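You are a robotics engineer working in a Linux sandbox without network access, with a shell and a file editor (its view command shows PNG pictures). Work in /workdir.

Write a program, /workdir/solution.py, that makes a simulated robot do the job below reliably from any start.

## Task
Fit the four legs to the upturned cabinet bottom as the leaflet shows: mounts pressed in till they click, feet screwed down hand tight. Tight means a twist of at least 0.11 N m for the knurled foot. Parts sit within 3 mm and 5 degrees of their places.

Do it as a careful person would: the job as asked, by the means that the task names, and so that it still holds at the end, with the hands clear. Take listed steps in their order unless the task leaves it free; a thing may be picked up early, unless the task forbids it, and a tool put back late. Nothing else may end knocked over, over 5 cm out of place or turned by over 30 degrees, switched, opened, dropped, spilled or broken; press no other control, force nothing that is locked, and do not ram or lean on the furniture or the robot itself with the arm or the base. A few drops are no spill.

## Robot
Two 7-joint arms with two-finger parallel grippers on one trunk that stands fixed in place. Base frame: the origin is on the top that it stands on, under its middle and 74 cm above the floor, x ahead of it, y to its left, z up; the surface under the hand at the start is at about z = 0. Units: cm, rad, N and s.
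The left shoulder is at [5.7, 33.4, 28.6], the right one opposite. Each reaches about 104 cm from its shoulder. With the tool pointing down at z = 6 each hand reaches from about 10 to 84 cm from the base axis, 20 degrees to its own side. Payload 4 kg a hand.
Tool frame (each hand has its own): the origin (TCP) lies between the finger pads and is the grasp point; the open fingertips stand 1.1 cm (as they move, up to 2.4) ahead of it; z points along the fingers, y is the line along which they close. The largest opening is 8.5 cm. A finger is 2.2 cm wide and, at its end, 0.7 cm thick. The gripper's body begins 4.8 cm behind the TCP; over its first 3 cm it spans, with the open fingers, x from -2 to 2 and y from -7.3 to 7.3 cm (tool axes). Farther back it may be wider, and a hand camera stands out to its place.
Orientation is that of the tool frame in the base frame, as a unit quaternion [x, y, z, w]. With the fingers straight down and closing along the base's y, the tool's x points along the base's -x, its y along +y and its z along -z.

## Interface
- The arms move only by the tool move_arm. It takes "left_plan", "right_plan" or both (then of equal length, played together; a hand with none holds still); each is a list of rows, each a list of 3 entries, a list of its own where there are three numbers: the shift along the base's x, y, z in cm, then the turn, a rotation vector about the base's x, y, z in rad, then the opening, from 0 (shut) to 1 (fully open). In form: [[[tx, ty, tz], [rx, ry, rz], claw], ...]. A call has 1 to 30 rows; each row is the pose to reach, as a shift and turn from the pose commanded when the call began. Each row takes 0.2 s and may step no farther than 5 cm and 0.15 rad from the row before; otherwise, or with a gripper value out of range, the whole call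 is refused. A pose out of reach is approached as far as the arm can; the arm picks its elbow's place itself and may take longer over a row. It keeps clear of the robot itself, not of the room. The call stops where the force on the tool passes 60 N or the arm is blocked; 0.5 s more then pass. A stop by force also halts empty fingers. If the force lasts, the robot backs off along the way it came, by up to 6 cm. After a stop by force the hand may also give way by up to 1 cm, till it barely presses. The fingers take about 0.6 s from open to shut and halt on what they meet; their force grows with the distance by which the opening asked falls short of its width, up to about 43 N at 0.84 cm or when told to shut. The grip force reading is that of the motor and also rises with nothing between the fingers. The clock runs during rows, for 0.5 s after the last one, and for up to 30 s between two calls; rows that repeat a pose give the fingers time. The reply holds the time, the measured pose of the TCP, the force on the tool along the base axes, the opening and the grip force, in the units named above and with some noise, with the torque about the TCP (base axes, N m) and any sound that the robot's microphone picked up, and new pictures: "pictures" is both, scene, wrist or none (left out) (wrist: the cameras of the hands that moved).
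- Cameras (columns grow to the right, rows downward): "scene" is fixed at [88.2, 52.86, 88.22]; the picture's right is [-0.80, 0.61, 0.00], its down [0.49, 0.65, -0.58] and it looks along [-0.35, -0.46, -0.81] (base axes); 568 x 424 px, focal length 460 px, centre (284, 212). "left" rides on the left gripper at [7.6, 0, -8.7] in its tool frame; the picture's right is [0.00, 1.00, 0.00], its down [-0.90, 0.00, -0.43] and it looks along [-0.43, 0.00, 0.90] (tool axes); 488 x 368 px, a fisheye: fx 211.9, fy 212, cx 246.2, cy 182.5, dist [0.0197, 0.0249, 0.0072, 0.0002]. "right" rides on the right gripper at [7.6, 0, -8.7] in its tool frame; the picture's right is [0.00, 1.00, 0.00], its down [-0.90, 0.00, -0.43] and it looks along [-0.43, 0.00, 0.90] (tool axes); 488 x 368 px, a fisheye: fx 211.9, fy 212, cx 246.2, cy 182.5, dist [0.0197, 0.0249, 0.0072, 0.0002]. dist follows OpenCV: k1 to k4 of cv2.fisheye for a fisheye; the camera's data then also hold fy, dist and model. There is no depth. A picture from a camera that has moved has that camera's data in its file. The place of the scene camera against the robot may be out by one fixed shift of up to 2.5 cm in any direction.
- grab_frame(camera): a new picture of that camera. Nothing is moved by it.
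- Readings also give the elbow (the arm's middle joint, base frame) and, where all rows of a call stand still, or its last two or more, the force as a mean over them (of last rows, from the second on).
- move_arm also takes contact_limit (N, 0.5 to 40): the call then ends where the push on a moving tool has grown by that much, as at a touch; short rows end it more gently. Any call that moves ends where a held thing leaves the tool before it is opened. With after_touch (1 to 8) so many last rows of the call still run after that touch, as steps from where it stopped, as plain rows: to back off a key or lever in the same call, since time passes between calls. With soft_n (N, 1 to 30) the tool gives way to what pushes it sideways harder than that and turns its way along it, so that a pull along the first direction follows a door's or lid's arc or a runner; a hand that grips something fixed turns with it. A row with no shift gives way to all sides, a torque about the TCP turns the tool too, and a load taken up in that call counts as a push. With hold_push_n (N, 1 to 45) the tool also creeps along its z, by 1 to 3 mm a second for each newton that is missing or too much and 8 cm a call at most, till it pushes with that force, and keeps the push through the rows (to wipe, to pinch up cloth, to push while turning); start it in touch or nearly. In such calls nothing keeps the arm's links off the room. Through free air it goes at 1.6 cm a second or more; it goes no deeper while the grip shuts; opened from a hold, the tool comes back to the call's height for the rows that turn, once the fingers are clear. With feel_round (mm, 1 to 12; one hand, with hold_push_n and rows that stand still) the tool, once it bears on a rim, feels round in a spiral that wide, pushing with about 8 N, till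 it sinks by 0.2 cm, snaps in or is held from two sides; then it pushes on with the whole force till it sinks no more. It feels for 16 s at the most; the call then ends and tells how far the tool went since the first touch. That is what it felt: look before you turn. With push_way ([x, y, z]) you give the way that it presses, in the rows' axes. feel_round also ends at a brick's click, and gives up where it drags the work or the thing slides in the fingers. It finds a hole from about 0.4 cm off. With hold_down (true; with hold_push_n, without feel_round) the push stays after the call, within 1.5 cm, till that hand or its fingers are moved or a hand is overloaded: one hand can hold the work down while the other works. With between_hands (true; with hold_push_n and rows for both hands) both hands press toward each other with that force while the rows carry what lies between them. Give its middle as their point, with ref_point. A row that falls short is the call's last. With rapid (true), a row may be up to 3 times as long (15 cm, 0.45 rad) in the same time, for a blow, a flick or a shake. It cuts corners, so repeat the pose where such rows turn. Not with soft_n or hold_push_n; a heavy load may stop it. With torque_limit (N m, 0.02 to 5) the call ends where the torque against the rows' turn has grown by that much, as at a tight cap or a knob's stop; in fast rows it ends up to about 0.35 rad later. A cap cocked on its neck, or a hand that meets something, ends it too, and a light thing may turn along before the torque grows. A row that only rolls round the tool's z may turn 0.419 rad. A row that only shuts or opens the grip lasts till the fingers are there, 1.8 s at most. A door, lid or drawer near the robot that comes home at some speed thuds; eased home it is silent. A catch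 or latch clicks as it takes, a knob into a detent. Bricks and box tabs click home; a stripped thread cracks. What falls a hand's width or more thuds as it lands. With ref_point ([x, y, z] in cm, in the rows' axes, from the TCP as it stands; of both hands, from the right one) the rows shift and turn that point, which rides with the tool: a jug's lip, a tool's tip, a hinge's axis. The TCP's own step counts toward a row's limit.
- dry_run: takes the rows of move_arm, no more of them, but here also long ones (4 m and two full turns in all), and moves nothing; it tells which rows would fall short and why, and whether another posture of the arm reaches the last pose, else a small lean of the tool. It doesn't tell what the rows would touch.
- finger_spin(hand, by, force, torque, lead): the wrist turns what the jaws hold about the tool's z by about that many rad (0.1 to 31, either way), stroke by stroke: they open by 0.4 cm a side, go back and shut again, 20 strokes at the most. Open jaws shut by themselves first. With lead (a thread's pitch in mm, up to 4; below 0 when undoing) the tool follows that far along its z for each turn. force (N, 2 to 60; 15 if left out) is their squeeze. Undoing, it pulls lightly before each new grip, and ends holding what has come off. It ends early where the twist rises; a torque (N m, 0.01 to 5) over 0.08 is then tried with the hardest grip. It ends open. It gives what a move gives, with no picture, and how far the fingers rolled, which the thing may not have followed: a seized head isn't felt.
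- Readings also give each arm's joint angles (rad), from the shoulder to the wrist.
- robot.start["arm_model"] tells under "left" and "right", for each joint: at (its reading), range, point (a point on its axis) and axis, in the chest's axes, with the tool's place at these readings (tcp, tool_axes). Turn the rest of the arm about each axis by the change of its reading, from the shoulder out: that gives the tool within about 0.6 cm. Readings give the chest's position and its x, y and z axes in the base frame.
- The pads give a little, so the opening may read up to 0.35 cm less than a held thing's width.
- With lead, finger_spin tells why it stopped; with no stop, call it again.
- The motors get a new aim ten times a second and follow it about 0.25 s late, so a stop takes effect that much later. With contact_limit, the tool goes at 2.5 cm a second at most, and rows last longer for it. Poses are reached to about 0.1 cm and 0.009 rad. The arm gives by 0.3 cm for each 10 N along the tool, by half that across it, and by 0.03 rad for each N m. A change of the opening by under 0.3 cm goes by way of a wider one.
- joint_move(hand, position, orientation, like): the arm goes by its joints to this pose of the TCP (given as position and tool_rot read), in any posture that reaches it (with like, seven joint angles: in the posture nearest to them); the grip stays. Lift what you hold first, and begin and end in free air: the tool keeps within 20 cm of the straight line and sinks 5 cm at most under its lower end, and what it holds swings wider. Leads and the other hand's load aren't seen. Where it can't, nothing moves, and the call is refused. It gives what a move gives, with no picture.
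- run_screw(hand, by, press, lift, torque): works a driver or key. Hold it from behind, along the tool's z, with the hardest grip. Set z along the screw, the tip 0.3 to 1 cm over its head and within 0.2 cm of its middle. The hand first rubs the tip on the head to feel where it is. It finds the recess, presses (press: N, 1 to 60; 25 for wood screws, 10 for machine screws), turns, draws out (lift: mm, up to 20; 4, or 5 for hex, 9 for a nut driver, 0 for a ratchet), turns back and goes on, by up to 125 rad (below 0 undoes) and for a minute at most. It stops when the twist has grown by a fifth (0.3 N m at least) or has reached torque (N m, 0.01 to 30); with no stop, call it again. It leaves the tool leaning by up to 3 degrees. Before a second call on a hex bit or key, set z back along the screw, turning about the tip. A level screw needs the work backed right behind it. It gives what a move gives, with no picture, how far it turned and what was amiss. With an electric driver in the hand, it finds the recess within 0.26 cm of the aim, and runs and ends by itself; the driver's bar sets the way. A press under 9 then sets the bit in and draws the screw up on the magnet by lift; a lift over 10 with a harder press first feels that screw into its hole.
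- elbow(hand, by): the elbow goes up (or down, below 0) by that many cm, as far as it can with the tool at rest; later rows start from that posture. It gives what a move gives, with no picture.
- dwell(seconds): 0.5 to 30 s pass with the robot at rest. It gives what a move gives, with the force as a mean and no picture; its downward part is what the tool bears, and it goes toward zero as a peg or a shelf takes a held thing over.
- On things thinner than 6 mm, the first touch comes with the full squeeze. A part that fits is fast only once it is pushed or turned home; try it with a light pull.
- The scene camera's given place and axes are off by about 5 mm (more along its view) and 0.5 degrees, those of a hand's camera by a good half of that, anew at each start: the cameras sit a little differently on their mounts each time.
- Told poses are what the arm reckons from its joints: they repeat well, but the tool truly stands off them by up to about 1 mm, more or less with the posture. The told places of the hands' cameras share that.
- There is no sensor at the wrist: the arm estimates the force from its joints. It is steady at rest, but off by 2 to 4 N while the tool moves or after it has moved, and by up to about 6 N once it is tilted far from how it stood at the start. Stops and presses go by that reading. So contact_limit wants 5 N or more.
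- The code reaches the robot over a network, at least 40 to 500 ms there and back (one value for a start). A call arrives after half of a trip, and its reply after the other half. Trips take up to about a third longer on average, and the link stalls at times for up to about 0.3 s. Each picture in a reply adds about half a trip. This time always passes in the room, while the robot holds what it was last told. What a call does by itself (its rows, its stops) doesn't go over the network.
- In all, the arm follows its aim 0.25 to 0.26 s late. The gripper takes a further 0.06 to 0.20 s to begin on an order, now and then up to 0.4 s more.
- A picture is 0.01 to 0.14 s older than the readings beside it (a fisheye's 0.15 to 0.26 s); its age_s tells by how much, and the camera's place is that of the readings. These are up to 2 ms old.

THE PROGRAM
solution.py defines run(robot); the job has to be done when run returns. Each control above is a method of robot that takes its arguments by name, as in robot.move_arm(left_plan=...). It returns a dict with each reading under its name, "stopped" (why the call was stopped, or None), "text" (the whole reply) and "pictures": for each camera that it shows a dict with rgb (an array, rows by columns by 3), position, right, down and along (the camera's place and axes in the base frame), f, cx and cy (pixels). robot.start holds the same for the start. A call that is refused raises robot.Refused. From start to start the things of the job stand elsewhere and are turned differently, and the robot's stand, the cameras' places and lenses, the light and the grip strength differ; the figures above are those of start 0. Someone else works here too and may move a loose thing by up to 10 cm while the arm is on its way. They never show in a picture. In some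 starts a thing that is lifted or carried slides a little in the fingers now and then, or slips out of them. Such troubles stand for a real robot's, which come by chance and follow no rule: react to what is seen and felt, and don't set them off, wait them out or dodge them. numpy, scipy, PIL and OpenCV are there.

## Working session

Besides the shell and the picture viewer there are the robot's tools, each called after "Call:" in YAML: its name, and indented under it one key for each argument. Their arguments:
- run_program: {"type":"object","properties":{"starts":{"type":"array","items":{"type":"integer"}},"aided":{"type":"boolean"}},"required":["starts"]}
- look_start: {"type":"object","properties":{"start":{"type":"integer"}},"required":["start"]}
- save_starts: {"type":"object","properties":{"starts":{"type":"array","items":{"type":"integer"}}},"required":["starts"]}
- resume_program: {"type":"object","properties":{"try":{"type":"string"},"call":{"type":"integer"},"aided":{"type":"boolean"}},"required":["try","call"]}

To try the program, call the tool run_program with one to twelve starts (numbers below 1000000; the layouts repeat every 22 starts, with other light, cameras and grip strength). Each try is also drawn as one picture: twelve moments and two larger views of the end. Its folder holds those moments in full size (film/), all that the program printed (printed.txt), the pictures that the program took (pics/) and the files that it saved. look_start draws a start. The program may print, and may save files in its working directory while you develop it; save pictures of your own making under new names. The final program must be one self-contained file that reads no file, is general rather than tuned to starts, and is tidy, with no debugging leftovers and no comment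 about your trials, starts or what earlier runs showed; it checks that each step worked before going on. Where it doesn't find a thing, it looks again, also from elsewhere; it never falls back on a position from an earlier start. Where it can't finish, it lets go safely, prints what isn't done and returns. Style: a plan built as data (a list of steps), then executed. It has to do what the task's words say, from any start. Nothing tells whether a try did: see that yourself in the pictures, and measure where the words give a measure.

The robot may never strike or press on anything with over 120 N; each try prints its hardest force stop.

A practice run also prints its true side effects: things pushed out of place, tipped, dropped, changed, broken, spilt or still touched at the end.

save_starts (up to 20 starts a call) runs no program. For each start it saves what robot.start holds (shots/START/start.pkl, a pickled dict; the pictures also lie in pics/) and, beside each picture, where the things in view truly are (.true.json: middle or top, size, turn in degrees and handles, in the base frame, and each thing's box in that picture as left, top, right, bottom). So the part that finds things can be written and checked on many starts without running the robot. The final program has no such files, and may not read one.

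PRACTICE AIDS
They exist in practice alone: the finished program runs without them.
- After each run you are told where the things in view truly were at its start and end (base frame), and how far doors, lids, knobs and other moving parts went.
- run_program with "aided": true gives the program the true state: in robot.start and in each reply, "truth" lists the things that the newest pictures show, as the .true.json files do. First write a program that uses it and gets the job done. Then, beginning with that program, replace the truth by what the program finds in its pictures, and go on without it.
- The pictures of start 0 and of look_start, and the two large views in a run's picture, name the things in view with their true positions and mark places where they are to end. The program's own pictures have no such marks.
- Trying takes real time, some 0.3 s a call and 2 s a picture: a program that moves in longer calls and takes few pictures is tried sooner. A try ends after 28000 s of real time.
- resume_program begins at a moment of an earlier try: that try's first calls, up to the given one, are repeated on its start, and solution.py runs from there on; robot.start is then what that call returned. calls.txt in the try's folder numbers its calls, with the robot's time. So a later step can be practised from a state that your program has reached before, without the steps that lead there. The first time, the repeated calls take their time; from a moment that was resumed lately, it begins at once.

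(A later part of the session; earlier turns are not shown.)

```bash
        if proud() > 0.6 * kind.entry and attempt:
            hand.play([hand.tool] * 3, hold_push_n=10, feel_round=3, push_way=[0, 0, -1])
        if kind is MOUNT:
            for force in (15, 28):
                if 'snap' not in hand.heard and proud() < 0.7 * kind.entry:
                    hand.feel(shifted(hand.tool, -(proud() + 0.04 * force) * UP), force, 0.15)
            return 'snap' in hand.heard
        return proud() < 0.4

    def check_seated(self, hand, kind, number, seat):
        hand.move(shifted(hand.tool, 2 * UP))
        fit = refine(kind, seat, [hand.look()], others=self.bench.parts([(kind, number)]), slack=(0.3, 0.3, 0.1, 0.05, 0.05, 0.05))
        if fit.quality < 0.45 or distance(fit.frame, seat) > 0.5:
            raise Trouble(f'the {kind.name} did not stay in its place')

    # ------------------------------------------------------------ the steps

    def fit(self, kind, number):
        while True:
            part = self.choose(kind, number)
            hand = self.hand_for(part.frame[:3, 3])
            self.take_turn(hand)
            if self.pick(hand, part, number):
                break
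            self.stand_up(hand, max(0.1, tilt(part.frame) - 0.4))
        seat = self.insert(hand, number)
        self.check_seated(hand, kind, number, seat)
        self.bench.fitted[kind, number] = np.linalg.inv(self.bench.panel) @ seat
        self.last_hand = hand

    def screw_down(self, number):
        hand = self.last_hand
        foot = self.bench.fitted_part(FOOT, number).frame
        axes = rot_z(hand.side * hand.MIDDLE_TURN) @ DOWN
        tool = pose(foot[:3, 3] + (FOOT.holds[0] + fingertip_lead(FOOT.width) - 1.0) * UP, axes)
        self.go(hand, shifted(tool, STAND_OFF * UP))
        hand.move(shifted(tool, 1.5 * UP))
        hand.settle(tool)
        hand.heard = ''
        for _ in range(3):
            reply = hand.read(self.robot.finger_spin(hand=hand.name, by=28, force=5, torque=0.06, lead=10 * THREAD_PITCH))
            if 'twist' in reply['text']:
                break
        hand.set_fingers(0)
        for _ in range(10):
            if hand.play([nudged(hand.tool, [0, 0, 0, 0, 0, 0.003 * k]) for k in range(1, 31)], torque_limit=0.15):
                break
        hand.play([nudged(hand.tool, [0, 0, 0, 0, 0, -0.01 * k]) for k in range(1, 7)])
        self.let_go(hand)
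        self.bench.fitted[FOOT, number] = shifted(self.bench.fitted[FOOT, number], -THREAD_LENGTH * UP)

    def clear_hands(self):
        for hand in self.hands:
            self.park(hand)

    def recover(self):
        """Empty the hands and lift them, then see how things stand."""
        for hand in self.hands:
            if hand.load:
                hand.move(shifted(hand.tool, 2 * UP))
                self.stand_up(hand)
            elif hand.tool[2, 3] < 20:
                hand.set_fingers(max(hand.width, min(hand.width + 1.5, FULL_OPENING)))
                hand.move(nudged(hand.tool, [0, 0, -STAND_OFF, 0, 0, 0]))
        if self.bench.board is not None:
            self.survey()


def make_plan():
    numbers = range(len(STATIONS))
    plan = [('find the panel and the parts', Job.get_bearings, ())]
    plan += [(f'press in mount {number + 1}', Job.fit, (MOUNT, number)) for number in numbers]
    plan += [(f'put in leg {number + 1}', Job.fit, (LEG, number)) for number in numbers]
    for number in numbers:
        plan += [(f'put on foot {number + 1}', Job.fit, (FOOT, number)),
                 (f'screw down foot {number + 1}', Job.screw_down, (number,))]
    return plan + [('take the hands away', Job.clear_hands, ())]


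def run(robot):
    job = Job(robot)
    plan = make_plan()
    for index, (words, action, arguments) in enumerate(plan):
        for attempt in range(4):
            try:
                if attempt:
                    job.recover()
                action(job, *arguments)
                break
            except (Trouble, robot.Refused) as trouble:
                print(f'{words}: {trouble}')
        else:
            print('Not done: ' + '; '.join(step[0] for step in plan[index:]))
            return
    print('All four legs are fitted.')
EOF
cat > dev/hook.py <<'EOF'


# ======== development hook (not part of the final program)
import pickle, time, traceback
np.set_printoptions(precision=2, suppress=True, linewidth=200)
_LOG = open('log.txt', 'w'); _VIEWS = []; _S = dict(clock=0, truth=[], n=0)
_NAMES = {'mount': 'leg mount', 'leg': 'cabinet leg', 'foot': 'knurled foot'}
def _say(*a): print('%6.1f #%d' % (_S['clock'], _S['n']), *a, file=_LOG, flush=True)
class _Proxy:
    def __init__(s, r): s.r = r; s.start = r.start; s.Refused = r.Refused
    def __getattr__(s, name):
        def call(**kw):
            r = getattr(s.r, name)(**kw); _S['n'] += 1
            if r.get('truth'): _S['truth'] = r['truth']
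            _S['clock'] = r.get('clock', _S['clock'])
            extra = [l[:230] for l in r['text'].split('\n') if not l.startswith(('left_', 'right_', 'chest', 'clock', 'left joints', 'right joints', 'every row', 'pictures', 'left:', 'right:')) and l.strip()]
            h = kw.get('hand') or ('left' if 'left_plan' in kw else 'right')
            opts = {k: v for k, v in kw.items() if not k.endswith('_plan') and k != 'pictures'}
            if name == 'dry_run':
                if extra: _say('    dry', extra)
            elif extra or opts or r['stopped']: _say('    ', name, opts, r[h + '_position'], 'F', r[h + '_wrist_force'], 'Mz', r[h + '_moment'][2], 'op', r[h + '_opening'], extra)
            for k, p in (r.get('pictures') or {}).items(): _S['pic'] = p; _S['hand'] = k
            return r
        return call
def _err(kind, f):
    T = [t for t in _S['truth'] if t['name'] == _NAMES[kind.name]]
    s = '%s %s yaw %.1f tilt %.1f' % (kind.name, f[:3, 3], math.degrees(heading(f)), math.degrees(tilt(f)))
    if not T: return s
    t = min(T, key=lambda t: np.linalg.norm(f[:3, 3] - t['centre']))
    return s + ' | err %s yaw %.1f tilt %.1f' % (f[:3, 3] - t['centre'], math.degrees(wrap(heading(f) - math.radians(t['yaw']), 2 * math.pi / (kind.symmetry or 1e4))), math.degrees(tilt(f)) - t['tilt'])
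def _wrap(cls, name, after=None, before=None):
    f = getattr(cls, name)
    def g(*a, **k):
        if before: before(*a, **k)
        r = f(*a, **k)
        if after: after(r, *a, **k)
        return r
    setattr(cls, name, g)
def _looked(v, hand):
    v.index = len(_VIEWS)
    _VIEWS.append(dict(pic={**_S['pic'], 'rgb': cv2.imencode('.png', _S['pic']['rgb'])[1]}, tool=hand.tool, width=hand.width, hand=hand.name, mounting=hand.mounting, truth=_S['truth'], call=_S['n'],
                       load=hand.load and (hand.load.kind.name, hand.load.frame.copy()), parts=[(p.kind.name, p.frame) for p in _S['job'].bench.parts()]))
_wrap(Hand, 'look', _looked)
_wrap(Job, '__init__', lambda r, job, robot: _S.update(job=job))
def _stock(r, job, views):
    _say('STOCK panel', job.bench.panel[:3, 3], 'leaflet', job.bench.leaflet[:2, 3], 'spots', len(job.bench.spots), [h.mounting for h in job.hands])
    for p in job.bench.loose: _say('   ', _err(p.kind, p.frame), 'q %.2f' % p.quality)
_wrap(Job, 'take_stock', _stock)
_wrap(Job, 'look_closer', lambda r, job, spot: _say('closer', spot, [(_err(p.kind, p.frame), round(p.quality, 2)) for p in r]))
_wrap(Job, 'pick', lambda r, job, hand, part, n: _say('  picked direct', r, 'lean %.0f turn %.1f' % (np.degrees(np.linalg.norm(hand.split(hand.tool)[0])), hand.split(hand.tool)[1]), 'op', hand.width, 'load', hand.load.frame[:3, 3], 'pitch %.0f' % np.degrees(angle_between(hand.load.frame[:3, 2], -UP))),
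      lambda job, hand, part, n: _say('PICK', hand.name, n, _err(part.kind, part.frame)))
_refine = refine
def refine(*a, **k):
    p = _refine(*a, **k); _S['q'] = p.quality; return p
_wrap(Job, 'measure_load', lambda r, job, hand, view, **k: _say('  v%d load' % view.index, hand.load.frame[:3, 3], 'moved %.2f q %.2f' % (r, _S['q']), _err(hand.load.kind, view.tool @ hand.load.frame)))
_wrap(Job, 'measure_base', lambda r, job, kind, n, views: _say('  v%d base' % views[0].index, 'q %.2f' % _S['q'], _err(BELOW[kind], r) if kind in BELOW else (r[:3, 3], round(math.degrees(heading(r)), 1))))
_wrap(Job, 'press_in', lambda r, job, hand, seat, attempt: _say('  pressed', r, 'attempt', attempt, 'proud %.2f' % ((hand.tool @ hand.load.frame)[2, 3] - seat[2, 3]), hand.heard))
_wrap(Job, 'check_seated', lambda r, job, hand, kind, n, seat: _say('  SEATED q %.2f' % _S['q'], _err(kind, seat)))
for _n in ('stand_up', 'screw_down', 'recover', 'survey'): _wrap(Job, _n, None, lambda *a, _n=_n, **k: _say(_n.upper()))
_ti = Trouble.__init__
Trouble.__init__ = lambda s, text: (_ti(s, text), _say('TROUBLE', text, 'q %.2f' % _S.get('q', 0), 'v%d' % (len(_VIEWS) - 1)))[0]
_run = run
def run(robot):
    t = time.time()
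    try: _run(_Proxy(robot))
    except Exception: traceback.print_exc(file=_LOG); raise
    finally:
        _say('END real %.0f cpu %.0f' % (time.time() - t, time.process_time()))
        pickle.dump(_VIEWS, open('views.pkl', 'wb'))
EOF
cat > mk.sh <<'EOF'
#!/bin/bash
cd /workdir; cat src/[0-9]_*.py > solution.py
[ "$1" = final ] || cat dev/hook.py >> solution.py
[ -n "$2" ] && cat "$2" >> solution.py
python -m py_compile solution.py && wc -l solution.py
EOF
chmod +x mk.sh; ./mk.sh; python -c "
import time,solution as s
for k in s.KINDS:
    t=time.time(); g=s.grips(k); print(k.name,len(g),time.time()-t, sorted(set(round(x[1]*57.3) for x in g)))
print(len(s.hand_points(5.0)))
"; rm -f log.txt; du -sh runs
```

```text
1289 solution.py
mount 832 0.41591715812683105 [0, 8, 16, 24, 35, 45, 55, 65, 75, 85, 95]
leg 1384 0.3082916736602783 [0, 8, 16, 24, 35, 45, 55, 65, 75, 85, 95, 110, 125, 140, 160]
foot 1392 0.2491617202758789 [0, 8, 16, 24, 35, 45, 55, 65, 75, 85, 95, 110, 125, 140, 160]
2058
556M	runs
```

```bash
cd /workdir && ls && wc -l src/*.py dev/hook.py && cat mk.sh && cat src/1_geometry.py src/2_things.py
```

```text
__pycache__
dev
mk.sh
pics
runs
shots
solution.py
src
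start0
truths.txt
v
  151 src/1_geometry.py
  128 src/2_things.py
  147 src/3_views.py
  178 src/4_parts.py
  115 src/5_hand.py
  134 src/6_bench.py
  367 src/7_job.py
   69 dev/hook.py
 1289 total
#!/bin/bash
cd /workdir; cat src/[0-9]_*.py > solution.py
[ "$1" = final ] || cat dev/hook.py >> solution.py
[ -n "$2" ] && cat "$2" >> solution.py
python -m py_compile solution.py && wc -l solution.py
import functools
import itertools
import math
from dataclasses import dataclass

import cv2
import numpy as np
from scipy import ndimage
from scipy.linalg import block_diag
from scipy.optimize import least_squares
from scipy.spatial.transform import Rotation

# ---------------------------------------------------------------- geometry (cm, rad; poses are 4 x 4)

UP = np.array([0.0, 0.0, 1.0])
DOWN = np.diag([-1.0, 1.0, -1.0])


def rot(vector):
    return Rotation.from_rotvec(vector).as_matrix()


def rot_z(angle):
    return rot([0, 0, angle])


def rotvec(matrix):
    return Rotation.from_matrix(matrix).as_rotvec()


def pose(position=(0, 0, 0), axes=None):
    result = np.eye(4)
    result[:3, 3] = position
    if axes is not None:
        result[:3, :3] = axes
    return result


def apply(frame, points):
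    return np.asarray(points, float) @ frame[:3, :3].T + frame[:3, 3]


def shifted(frame, by):
    return pose(frame[:3, 3] + by, frame[:3, :3])


def nudged(frame, step):
    """The frame shifted by step[:3] and turned by step[3:], both in its own axes."""
    return frame @ pose(step[:3], rot(step[3:6]))


def unit(vectors):
    return vectors / (np.linalg.norm(vectors, axis=-1, keepdims=True) + 1e-12)


def angle_between(a, b):
    return math.acos(np.clip(unit(a) @ unit(b), -1, 1))


def heading(frame):
    return math.atan2(frame[1, 0], frame[0, 0])


def tilt(frame):
    return angle_between(frame[:3, 2], UP)


def distance(a, b):
    return float(np.linalg.norm(a[:3, 3] - b[:3, 3]))


def matched(frame, like):
    """The frame turned about its own z so that its x lies as near as it can to that of the other."""
    x = like[:3, 0] @ frame[:3, :3]
    return frame @ pose(axes=rot_z(math.atan2(x[1], x[0])))


def wrap(angle, period=2 * math.pi):
    return (angle + period / 2) % period - period / 2


def circle(radius, corners=32):
    angles = np.arange(corners) * 2 * math.pi / corners
    return radius * np.stack([np.cos(angles), np.sin(angles)], 1)


def rectangle(length, width, x=0.0, y=0.0):
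    return np.array([[1, 1], [-1, 1], [-1, -1], [1, -1]]) * [length / 2, width / 2] + [x, y]


def lifted(flat, z):
    flat = np.asarray(flat, float)
    return np.concatenate([flat, np.full(flat.shape[:-1] + (1,), float(z))], -1)


def along_outline(polygon, spacing):
    """Evenly spread points on a counter-clockwise polygon, and the outward normal at each."""
    sides = np.roll(polygon, -1, 0) - polygon
    ends = np.cumsum(np.linalg.norm(sides, axis=1))
    count = 4 * math.ceil(ends[-1] / spacing / 4)
    way = (np.arange(count) + 0.5) * ends[-1] / count
    side = np.searchsorted(ends, way)
    direction = unit(sides[side])
    points = polygon[side] + sides[side] - direction * (ends[side] - way)[:, None]
    return points, direction[:, ::-1] * [1, -1]


class Prism:
    """A convex counter-clockwise polygon, drawn out from one height to another."""

    def __init__(self, polygon, bottom, top):
        self.polygon, self.bottom, self.top = np.asarray(polygon, float), bottom, top
        walls = unit(np.roll(self.polygon, -1, 0) - self.polygon)[:, ::-1] * [1, -1]
        self.normals = np.vstack([lifted(walls, 0), UP, -UP])
        self.offsets = np.append((walls * self.polygon).sum(1), [top, -bottom])
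        self.corners = np.vstack([lifted(self.polygon, bottom), lifted(self.polygon, top)])

    def gap(self, points):
        """How far the points lie outside (below 0: inside)."""
        return (points @ self.normals.T - self.offsets).max(-1)

    def crossed(self, eye, rays):
        slope = rays @ self.normals.T
        reach = (self.offsets - self.normals @ eye) / np.where(np.abs(slope) < 1e-9, 1e-9, slope)
        return np.where(slope < -1e-9, reach, 0).max(1) < np.where(slope < -1e-9, np.inf, reach).min(1)

    def skin(self, spacing):
        ring = np.vstack([along_outline(self.polygon, spacing)[0], self.polygon[::1 + len(self.polygon) // 9]])
        levels = np.linspace(self.bottom, self.top, math.ceil((self.top - self.bottom) / spacing) + 1)
        core = (ring + self.polygon.mean(0)) / 2
        return np.vstack([lifted(ring, z) for z in levels] + [lifted(core, self.bottom), lifted(core, self.top)])

    def edges(self, spacing):
        """Rows of: a point on an edge, the edge's direction, the normals of its two faces."""
        rows = []
        for z, cap in ((self.bottom, -UP), (self.top, UP)):
            points, normals = along_outline(self.polygon, spacing)
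            for point, normal in zip(lifted(points, z), lifted(normals, 0)):
                rows.append([point, np.cross(UP, normal), normal, cap])
        count = max(1, round((self.top - self.bottom) / spacing))
        walls = self.normals[:-2]
        for z in self.bottom + (np.arange(count) + 0.5) * (self.top - self.bottom) / count:
            for point, before, after in zip(lifted(self.polygon, z), np.roll(walls, 1, 0), walls):
                rows.append([point, UP, before, after])
        return np.array(rows)


def box(x0, x1, y0, y1, z0, z1):
    return Prism(rectangle(abs(x1 - x0), abs(y1 - y0), (x0 + x1) / 2, (y0 + y1) / 2), z0, z1)


# ---------------------------------------------------------------- the things and the hand

BOARD_TOP, PANEL_TOP = 0.9, 2.7
PANEL_OUTLINE = rectangle(27.0, 34.4)
LEAFLET_BASE = rectangle(19.3, 42.0)
STATIONS = [(9.2, -11.2), (9.2, 11.2), (-9.2, -11.2), (-9.2, 11.2)]
PEG_SPAN = 3.2
PANEL_HOLES = np.array([[x, y + side * PEG_SPAN, 0] for x, y in STATIONS for side in (-1, 1)])

# The job board round the panel's middle: bench, board and holders; and room kept for the tray beside it.
BOARD = ([box(-80, 80, -100, 100, -20, 0), box(-16.5, 17.5, -44, 44, 0, BOARD_TOP)]
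         + [Prism(rectangle(3.8, 3.8, x, y), 0, 3.7) for x, y in ((-12.5, -34.5), (-12.5, -25), (-8, 24), (-8, 33.5))]
         + [Prism(rectangle(8.8, 2.4, x, y), 0, 2.3) for x in (-2.1, 9.7) for y in (-34.5, -25)]
         + [Prism(rectangle(4.8, 4.8, x, y), 0, 2.3) for x in (2, 10.3) for y in (24, 33.5)]
         + [box(-60, 6, -90, -47, 0, 5.2), box(-55, 3, -90, -49.5, 0, 11), box(-55, 3, -90, -52, 0, 15.5)])
LEAFLET = Prism([(10.5, 0), (-3.5, 27.5), (-10, 0)], -21.5, 21.5)
LEAFLET_AXES = pose(axes=rot([math.pi / 2, 0, 0]))


def mirrored(quarter):
    """The polygon whose first quadrant has these corners."""
    half = np.vstack([quarter, np.array(quarter)[::-1] * [-1, 1]])
    return np.vstack([half, -half])


@dataclass(eq=False)
class Kind:
    """A kind of part, in its own axes: z up as fitted, origin at its middle."""
    name: str
    prisms: list        # its solid
    marks: list         # outlines on its top face, +1 if brighter outside and -1 if brighter inside
    darkness: float     # how far brightness helps colour in telling it from the wood
    symmetry: int       # how many turns about z leave it the same (0: all)
    rests: tuple        # the leans about x at which it comes to rest
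    width: float        # between the pads
    holds: tuple        # heights on its axis at which the pads may take it, the best first
    seat: float         # height of its middle, when put in, above the middle of what takes it
    entry: float        # how deep it goes in

    def __post_init__(self):
        top = max(prism.top for prism in self.prisms)
        self.corners = np.vstack([prism.corners for prism in self.prisms])
        self.edges = np.vstack([prism.edges(0.3) for prism in self.prisms])
        self.skin = np.vstack([prism.skin(1.0) for prism in self.prisms])
        rows = []
        for polygon, sign in self.marks:
            points, normals = along_outline(polygon, 0.3)
            rows += [[point, np.cross(UP, normal), sign * normal] for point, normal in zip(lifted(points, top), lifted(normals, 0))]
        self.mark_edges = np.array(rows)

    def silhouette(self, eye):
        """Rows of point, direction and outward normal on the outline as seen from the eye."""
        sight = self.edges[:, 0] - eye
        rim = (self.edges[:, 2] * sight).sum(1) * (self.edges[:, 3] * sight).sum(1) < 0
        edges, sight = self.edges[rim], sight[rim]
        outward = unit(np.cross(edges[:, 1], sight))
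        outward *= np.sign((outward * (edges[:, 2] + edges[:, 3])).sum(1))[:, None]
        free = np.abs((unit(sight) * edges[:, 1]).sum(1)) < 0.95
        for prism in self.prisms:
            free &= ~prism.crossed(eye, sight + 0.02 * outward) & ~prism.crossed(eye, sight + 0.15 * outward)
        return np.stack([edges[:, 0], edges[:, 1], outward], 1)[free]

    def seen_marks(self, eye):
        return self.mark_edges[unit(eye - self.mark_edges[:, 0])[:, 2] > 0.3]

    def turns(self):
        count = self.symmetry or 12
        return [pose(axes=rot_z(2 * math.pi * k / count)) for k in range(count)]


MOUNT = Kind('mount',
             [Prism(circle(2.0), -0.3, 1.95), Prism(mirrored([(4.27, 0.74), (3.98, 1.22), (1.12, 2.48)]), -0.74, -0.3),
              Prism(circle(0.4, 8) + [PEG_SPAN, 0], -1.95, -0.74), Prism(circle(0.4, 8) - [PEG_SPAN, 0], -1.95, -0.74)],
             marks=[(rectangle(2.35, 2.35), 1)], darkness=0.4, symmetry=2, rests=(0, 0.52, 1.79, math.pi),
             width=4.0, holds=(1.1, 1.35, 1.6), seat=0.75, entry=1.2)
LEG = Kind('leg', [Prism(circle(1.69), -1.95, 4.25), Prism(rectangle(2.2, 2.2), -4.22, -1.95)],
           marks=[(circle(1.22), 1)], darkness=0.0, symmetry=4, rests=(0, math.pi / 2, math.pi),
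           width=3.4, holds=(2.0, 0.5, -1.0), seat=3.95, entry=2.25)
FOOT = Kind('foot', [Prism(circle(2.7), 0.78, 1.87), Prism(circle(2.1), 1.87, 2.0), Prism(circle(1.1, 16), -1.9, 0.78)],
            marks=[(circle(2.11), -1), (circle(1.59), 1)], darkness=0.4, symmetry=0, rests=(0, 1.05, math.pi),
            width=5.4, holds=(1.3, 1.7), seat=5.25, entry=1.0)
KINDS = (MOUNT, LEG, FOOT)
THREAD_PITCH, THREAD_LENGTH = 0.4, 1.6

FULL_OPENING = 8.5


def fingertip_lead(width):
    """How far the fingertips stand ahead of the TCP at this opening."""
    return math.sqrt(5.715 ** 2 - (width / 2 - 0.55) ** 2) - 3.255


def gripper_solids(width):
    half, tip = width / 2, fingertip_lead(width)
    solids = [box(-2, 2, -3.8, 3.8, -9, -4.8)]
    for side in (-1, 1):
        solids += [box(-1.1, 1.1, side * half, side * (half + 0.75), tip - 1.8, tip),
                   box(-1.1, 1.1, side * half, side * (half + 1.5), tip - 3.8, tip - 1.8),
                   box(-1.95, 1.95, side * (half - 0.3), side * (half + 3.0), tip - 6.5, tip - 3.6),
                   box(-1.95, 1.95, side * min(half - 0.3, 1.6), side * max(half + 3.0, 6.4), -9, tip - 5.5)]
    return solids


@functools.lru_cache(maxsize=None)
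def hand_points(width):
    """Points all over the fingers, the gripper, its camera and the wrist, in the tool's axes."""
    bulky = [Prism(circle(4.4, 12), -14, -7.5), Prism(circle(5.2, 12), -36, -14), box(3, 10.5, -3, 3, -14.5, -7)]
    return np.vstack([solid.skin(0.9) for solid in gripper_solids(width)] + [solid.skin(1.8) for solid in bulky])


@functools.lru_cache(maxsize=None)
def grips(kind):
    """The ways to hold a part: the tool's pose in the part's axes, its pitch off the part's axis, and a cost."""
    result = []
    fingers = hand_points(kind.width + 0.6)
    for pitch in np.radians([0, 8, 16, 24, 35, 45, 55, 65, 75, 85, 95, 110, 125, 140, 160]):
        for turn, sign in itertools.product(np.arange(24) * math.pi / 12, (1, -1) if pitch else (1,)):
            axes = rot_z(turn) @ DOWN @ rot([0, sign * pitch, 0])
            for rank, height in enumerate(kind.holds):
                grip = pose(height * UP - (fingertip_lead(kind.width) - 1.0) * axes[:, 2], axes)
                points = apply(grip, fingers)
                points = points[np.linalg.norm(points, axis=1) < 6]
                if min(prism.gap(points).min() for prism in kind.prisms) > 0.25:
                    across_plate = abs(math.cos(turn)) if kind is MOUNT else 0
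                    result.append((grip, pitch, pitch + 0.2 * rank + 0.15 * across_plate))
    return result
```

```bash
cd /workdir && cat src/3_views.py src/4_parts.py
```

```text
# ---------------------------------------------------------------- pictures

WOOD_TINT = 0.35


class View:
    """A picture of a hand's fisheye camera, with the pixels that the gripper leaves free."""

    def __init__(self, picture, tool, width, mounting):
        u, _, vt = np.linalg.svd(np.stack([picture['right'], picture['down'], picture['along']], 1))
        self.told = pose(picture['position'], u @ vt)
        self.tool = tool
        self.focal = np.array([picture['f'], picture['fy']])
        self.middle = np.array([picture['cx'], picture['cy']])
        self.lens = np.array(picture['dist'], float)
        self.mount(mounting)

        rgb = np.asarray(picture['rgb'], np.float32)
        rows, columns = np.indices(rgb.shape[:2])
        free = (np.hypot(columns - self.middle[0], rows - self.middle[1]) < 1.1 * self.focal[0]).astype(np.uint8)
        for solid in gripper_solids(width):
            pixels = self.project(apply(tool, solid.skin(1.0)))
            cv2.fillConvexPoly(free, cv2.convexHull(np.round(pixels).astype(np.int32)), 0)
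        self.free = cv2.erode(free, np.ones((5, 5), np.uint8), borderValue=0).astype(np.float32)

        # Most of any picture is wood, whose red-to-blue ratio lies a fixed step above that of the grey parts.
        rgb = cv2.GaussianBlur(rgb, (0, 0), 0.6)
        soft = np.log(cv2.GaussianBlur(rgb, (0, 0), 0.8) + 6)
        ratio = soft[..., 0] - soft[..., 2]
        neutral = np.median(ratio[self.free > 0]) - WOOD_TINT
        self.light = rgb.mean(2)
        self.warmth = rgb[..., 0] * math.exp(-neutral / 2) - rgb[..., 2] * math.exp(neutral / 2)
        self.tint = (ratio - neutral) / WOOD_TINT
        glare = 0.4 * np.log(self.light / np.median(self.light[self.free > 0]) + 1e-3).clip(-0.6, 1)
        glare += ((self.light - 175) / 100).clip(0, 1)
        self.grey = np.clip(np.minimum(1.8 - 2.8 * (self.tint + glare), 3.5 + 2 * self.tint), 0, 1)

    def mount(self, mounting):
        self.frame = nudged(self.told, mounting)
        self.eye = self.frame[:3, 3]

    def project(self, points):
        local = (np.asarray(points) - self.eye) @ self.frame[:3, :3]
        radius = np.hypot(local[..., 0], local[..., 1]) + 1e-9
        angle = np.minimum(np.arctan2(radius, local[..., 2]), 1.6)
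        bent = angle * np.polyval(np.append(self.lens[::-1], 1), angle ** 2)
        return local[..., :2] * (bent / radius)[..., None] * self.focal + self.middle

    def sample(self, image, pixels):
        return ndimage.map_coordinates(image, [pixels[..., 1], pixels[..., 0]], order=1, mode='constant')

    def at(self, image, points):
        """The image at these points of the room, and whether the camera has them in sight."""
        pixels = self.project(points)
        return self.sample(image, pixels), self.sample(self.free, pixels) > 0.99

    def across(self, frame, rows):
        """Pixels of the edge points in rows, and the unit step across each edge in the picture."""
        pixels = self.project(apply(frame, rows[:, 0]))
        along = unit(self.project(apply(frame, rows[:, 0] + 0.01 * rows[:, 1])) - pixels)
        normal = along[:, ::-1] * [1, -1]
        outward = self.project(apply(frame, rows[:, 0] + 0.01 * rows[:, 2])) - pixels
        return pixels, normal * np.sign((normal * outward).sum(1))[:, None]


def find_hole(view, guess, reach):
    """The middle of the dark hole within reach of the guess, on the guess's level; None if there is none."""
    steps = np.arange(-1.1 - reach, 1.101 + reach, 0.05)
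    grid = lifted(np.stack(np.meshgrid(steps, steps, indexing='ij'), -1), 0) + guess
    light, seen = view.at(view.light, grid)
    smooth = np.where(seen, ndimage.gaussian_filter(light, 4), np.inf)
    smooth[np.linalg.norm(grid - guess, axis=-1) > reach] = np.inf
    middle = grid.reshape(-1, 3)[np.argmin(smooth)]
    for _ in range(2):
        radius = np.linalg.norm(grid - middle, axis=-1)
        if not seen[radius < 1.1].all():
            return None
        ring = light[(radius > 0.85) & (radius < 1.1)]
        wood = np.median(ring)
        weight = np.clip((0.82 - light / wood) / 0.15, 0, 1) * (radius < 0.85)
        if np.percentile(ring, 5) < 0.75 * wood or not 0.35 < weight.sum() * 0.05 ** 2 < 1.4:
            return None
        middle = np.tensordot(weight, grid, 2) / weight.sum()
    return middle


def find_outline(views, image, outline, near, reach, yaws):
    """The level pose near a point at which image(view) best rises into the outline, and how well (0 to 1)."""
    cell = 0.3
    steps = np.arange(-reach - 24, reach + 24, cell)
    grid = lifted(np.stack(np.meshgrid(steps, steps, indexing='ij'), -1), 0) + near
    slopes, count = 0, 0
    for view in views:
        level, seen = view.at(image(view), grid)
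        seen = ndimage.binary_erosion(seen, iterations=3)[..., None]
        slope = np.stack([ndimage.gaussian_filter(level, 1.3, order=order) for order in ((1, 0), (0, 1))], -1)
        slopes, count = slopes + seen * slope / (np.linalg.norm(slope, axis=-1, keepdims=True) + 0.02), count + seen
    slopes = (slopes / np.maximum(count, 1)).astype(np.float32)
    points, normals = along_outline(outline, 1.0)
    best = (None, -1)
    for yaw in np.radians(yaws):
        turn = rot_z(yaw)[:2, :2]
        kernel = np.zeros((161, 161, 2), np.float32)
        kernel[tuple(np.round(points @ turn.T / cell).astype(int).T + 80)] = -normals @ turn.T / len(points)
        match = sum(cv2.filter2D(slopes[..., k], -1, kernel[..., k], borderType=cv2.BORDER_CONSTANT) for k in (0, 1))
        match[np.abs(grid - near).max(-1) > reach] = -1
        if match.max() > best[1]:
            best = (pose(grid.reshape(-1, 3)[match.argmax()], rot_z(yaw)), match.max())
    return best


def find_panel(views):
    return find_outline(views, lambda view: np.log(view.light + 10), PANEL_OUTLINE,
                        np.array([52, 0, PANEL_TOP]), 24, np.arange(-90, 90, 1.5))


def find_leaflet(views, panel):
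    """It stands between the panel and the robot, and is paler than the wood."""
    return find_outline(views, lambda view: -np.minimum(view.tint, 1.2), LEAFLET_BASE,
                        np.array([panel[0, 3] - 36, panel[1, 3], 0]), 11, np.arange(-30, 30, 1.0))


def fit_holes(views, panel, mounting, calibrate):
    """Fit the panel's pose, and if asked the camera's mounting, to the holes. Also gives how many were seen."""
    sights = []
    for reach in (1.3, 0.5):
        for view in views:
            view.mount(mounting)
        found = [(view, hole, find_hole(view, apply(panel, hole), reach)) for view in views for hole in PANEL_HOLES]
        sights = [(view, hole, view.project(middle)) for view, hole, middle in found if middle is not None]
        if len(sights) < 2:
            break

        def misses(step):
            for view in views:
                view.mount(mounting + step[6:])
            frame = nudged(panel, step)
            stiffness = [0.1, 0.1, 0.5, 30, 30, 1] + [1.5] * 3 + [80] * 3 if calibrate else [0.1, 0.1, 30, 1e3, 1e3, 5] + [1e4] * 6
            return np.concatenate([view.project(apply(frame, hole)) - pixel for view, hole, pixel in sights] + [step * stiffness])

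        step = least_squares(misses, np.zeros(12), loss='soft_l1', f_scale=0.4, x_scale='jac').x
        panel, mounting = nudged(panel, step), mounting + step[6:]
    for view in views:
        view.mount(mounting)
    return panel, mounting, sum(np.linalg.norm(view.project(apply(panel, hole)) - pixel) < 1.5 for view, hole, pixel in sights)


# ---------------------------------------------------------------- finding parts

@dataclass(eq=False)
class Part:
    kind: Kind
    frame: np.ndarray
    quality: float = 0.0            # the share of its edges that the pictures bore out
    evidence: float = -math.inf     # how many of them, less those that were missing
    views: tuple = ()

    def gap(self, points):
        local = apply(np.linalg.inv(self.frame), points)
        return np.min([prism.gap(local) for prism in self.kind.prisms], 0)


def eye_in(frame, view):
    return (view.eye - frame[:3, 3]) @ frame[:3, :3]


def match_edges(kind, frame, view, reach, others=()):
    """Look across each model edge in sight for the picture's edge: points, normals, pixels found, strengths."""
    eye = eye_in(frame, view)
    outline, marks = kind.silhouette(eye), kind.seen_marks(eye)
    rows = np.vstack([outline, marks])
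    is_mark = np.arange(len(rows)) >= len(outline)
    pixels, normals = view.across(frame, rows)
    usable = np.all([view.sample(view.free, pixels + side * normals) > 0.99 for side in (-1, 1)], 0)
    for other in others:
        eye = eye_in(other.frame, view)
        if angle_between(other.frame[:3, 3] - view.eye, frame[:3, 3] - view.eye) > 0.7:
            continue
        rays = apply(np.linalg.inv(other.frame) @ frame, rows[:, 0] + 0.25 * rows[:, 2] * ~is_mark[:, None]) - eye
        in_front = np.linalg.norm(eye) < np.linalg.norm(eye_in(frame, view))
        for prism in other.kind.prisms:
            usable &= ~(prism.crossed(eye, rays) & (~is_mark | in_front))
    rows, pixels, normals, is_mark = rows[usable], pixels[usable], normals[usable], is_mark[usable]

    steps = np.arange(-reach - 1.5, reach + 1.51, 0.5)
    probes = pixels[:, None] + steps[:, None] * normals[:, None]
    along = normals[:, None, ::-1] * [1, -1]
    light, warmth = (np.mean([view.sample(image, probes + k * along) for k in (-1, 0, 1)], 0)
                     for image in (view.light, view.warmth))
    profile = np.where(is_mark[:, None], light, warmth + kind.darkness * light)
    scale = np.where(is_mark, 0.25 * light.max(1) + 4, 0.3 * light.max(1) + 4)
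    rise = (profile[:, 4:] - profile[:, :-4]) / scale[:, None]
    steps = steps[2:-2]
    peak = 1 + np.argmax((np.minimum(rise, 0.7 + 0.3 * rise) * (1 - 0.4 * (steps / reach) ** 2))[:, 1:-1], 1)
    index = np.arange(len(rows))
    for _ in range(2):
        peak = np.clip(peak + (rise[index, peak + 1] > rise[index, peak]) - (rise[index, peak - 1] > rise[index, peak]),
                       1, len(steps) - 2)
    before, top, after = (rise[index, peak + k] for k in (-1, 0, 1))
    offset = steps[peak] + 0.25 * np.clip((after - before) / np.maximum(2 * top - before - after, 1e-6), -2, 2)
    return rows[:, 0], normals, pixels + offset[:, None] * normals, np.clip(top, 0, 0.5) * 2


def refine(kind, frame, views, reaches=(6, 4, 3, 2, 2), others=(), anchor=None, slack=(1, 1, 1, 0.5, 0.5, 0.5)):
    """Fit a part's pose to the edges in the views, tied to the anchor by the slack in the part's axes."""
    anchor = frame if anchor is None else anchor
    # With several views, each may sit a fraction of a pixel off, since the arm's told poses are not exact.
    tie = np.diag(np.append(1 / np.array(slack, float) ** 2, np.full(2 * len(views), 10.0 if len(views) > 1 else 1e6)))
    for reach in reaches:
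        matches = [(view,) + match_edges(kind, frame, view, reach, others) for view in views]
        strength = np.concatenate([match[4] for match in matches])
        if len(strength) < 25:
            return Part(kind, frame)

        def misses(trial):
            return np.concatenate([((view.project(apply(trial, points)) - found) * normals).sum(1)
                                   for view, points, normals, found, _ in matches])

        miss = misses(frame)
        slopes = np.hstack([np.stack([(misses(nudged(frame, step)) - miss) / 1e-3 for step in np.eye(6) * 1e-3], 1),
                            block_diag(*[match[2] for match in matches])])
        away = np.linalg.inv(anchor) @ frame
        away = np.concatenate([away[:3, 3], rotvec(away[:3, :3]), np.zeros(2 * len(views))])
        step = np.zeros(len(away))
        for width in (reach, reach / 2, reach / 3, reach / 3):
            weight = strength / (1 + ((miss + slopes @ step) / width) ** 2) ** 2
            step = -np.linalg.solve(slopes.T * weight @ slopes + tie, slopes.T * weight @ miss + tie @ away)
        frame = nudged(frame, step)
    agreement = strength * np.exp(-((miss + slopes @ step) / 0.8) ** 2)
    return Part(kind, frame, agreement.mean(), (agreement - 0.4).sum(), tuple(views))


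def best_views(views, point, count):
    """The nearest views that show the point, from sides as different as can be."""
    probes = point + np.vstack([np.eye(3), -np.eye(3)]) * 2
    worth = {view: view.at(view.free, probes)[1].mean() ** 2 / np.linalg.norm(view.eye - point) for view in views}
    chosen = []
    while len(chosen) < count and max(worth.values(), default=0) > 0.006:
        chosen.append(max(worth, key=worth.get))
        worth = {view: value * min(1, 0.4 + 2 * angle_between(view.eye - point, chosen[-1].eye - point))
                 for view, value in worth.items() if view is not chosen[-1]}
    return chosen


def resting_axes(kind):
    for lean in kind.rests:
        level = abs(math.sin(lean)) < 0.1
        span = 2 * math.pi / (kind.symmetry or 24) if level else 2 * math.pi
        for yaw in np.arange(0, span - 0.01, math.pi / 12):
            yield rot_z(yaw) @ rot([lean, 0, 0])


def rough_poses(kind, spot, views, count):
    """The resting poses near the spot whose outlines best part grey from wood."""
    steps = np.arange(-3.0, 3.1, 0.6)
    softened = [cv2.GaussianBlur(view.grey, (0, 0), 1.5) for view in views]
    ranked = []
    for axes in resting_axes(kind):
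        height = -(kind.corners @ axes[2]).min()
        places = np.array([[spot[0] + x, spot[1] + y, height + z] for x in steps for y in steps for z in (0, 0.9, 1.8, 2.7)])
        frame = pose(places.mean(0), axes)
        total, weight = np.zeros(len(places)), np.full(len(places), 15.0)
        for view, grey in zip(views, softened):
            pixels, normals = view.across(frame, kind.silhouette(eye_in(frame, view))[::2])
            pixels = pixels + (view.project(places) - view.project(frame[:3, 3]))[:, None]
            inner, outer = (tuple(np.clip(np.round(pixels + side * normals).astype(int), 0, np.array(grey.shape[::-1]) - 1).T[::-1])
                            for side in (-2, 2))
            usable = view.free[inner] * view.free[outer]
            total += ((grey[inner] - 0.7 * grey[outer]) * usable).sum(0)
            weight += usable.sum(0)
        ranked.append(((total / weight).max(), pose(places[np.argmax(total / weight)], axes)))
    return sorted(ranked, key=lambda entry: -entry[0])[:count]


def polish(part, views, others=(), **tie):
    """Refine a part's pose; a leg shows its turn at the tenon alone, so it is tried at several."""
    turns = np.radians([0, 22, 45, 67]) if part.kind is LEG else [0]
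    fits = [refine(part.kind, part.frame @ pose(axes=rot_z(turn)), views, (4, 3, 2, 2, 2), others, **tie) for turn in turns]
    return max(fits, key=lambda fit: fit.quality)


def identify(spot, views, kinds, others=()):
    """The part that best explains what the views show at the spot, or None."""
    views = best_views(views, spot, 4)
    if len(views) < 2:
        return None
    parts = [refine(kind, frame, views, others=others)
             for kind in kinds for score, frame in rough_poses(kind, spot, views[:3], 5) if score > 0.35]
    parts = [part for part in parts if -0.6 < apply(part.frame, part.kind.corners)[:, 2].min() < 3.2]
    if not parts:
        return None
    return polish(max(parts, key=lambda part: part.evidence), views, others)


def find_parts(views, low, high, known):
    """The parts between two corners of the bench besides the known ones, and grey spots that are unexplained."""
    cell = 0.7
    axes = [np.arange(a, b, cell) for a, b in zip(low, high)] + [np.arange(1.2, 12, cell)]
    voxels = np.stack(np.meshgrid(*axes, indexing='ij'), -1)
    grey, seen = np.zeros(voxels.shape[:3]), np.zeros(voxels.shape[:3])
    for view in views:
        value, in_sight = view.at(view.grey, voxels)
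        in_sight &= np.linalg.norm(voxels - view.eye, axis=-1) < 48
        grey += value * in_sight
        seen += in_sight
    solid = (seen >= 2) & (grey > 0.75 * seen)
    for part in known:
        solid[solid] = part.gap(voxels[solid]) > 1.2
    parts, spots = [], []
    for _ in range(36):
        bulk = ndimage.gaussian_filter(solid.sum(2) * cell, 1.5)
        if bulk.max() < 0.7:
            break
        apart = np.linalg.norm(voxels[..., :2] - voxels[:, :, 0, :2].reshape(-1, 2)[bulk.argmax()], axis=-1)
        spot = voxels[solid & (apart < 3)].mean(0)
        part = identify(spot, views, KINDS, known + parts)
        solid &= apart > 2
        if part and part.quality > 0.45 and all(distance(part.frame, other.frame) > 2.5 for other in known + parts):
            parts.append(part)
            solid[solid] = part.gap(voxels[solid]) > 1.2
        else:
            spots.append(spot)
    return parts, spots
```

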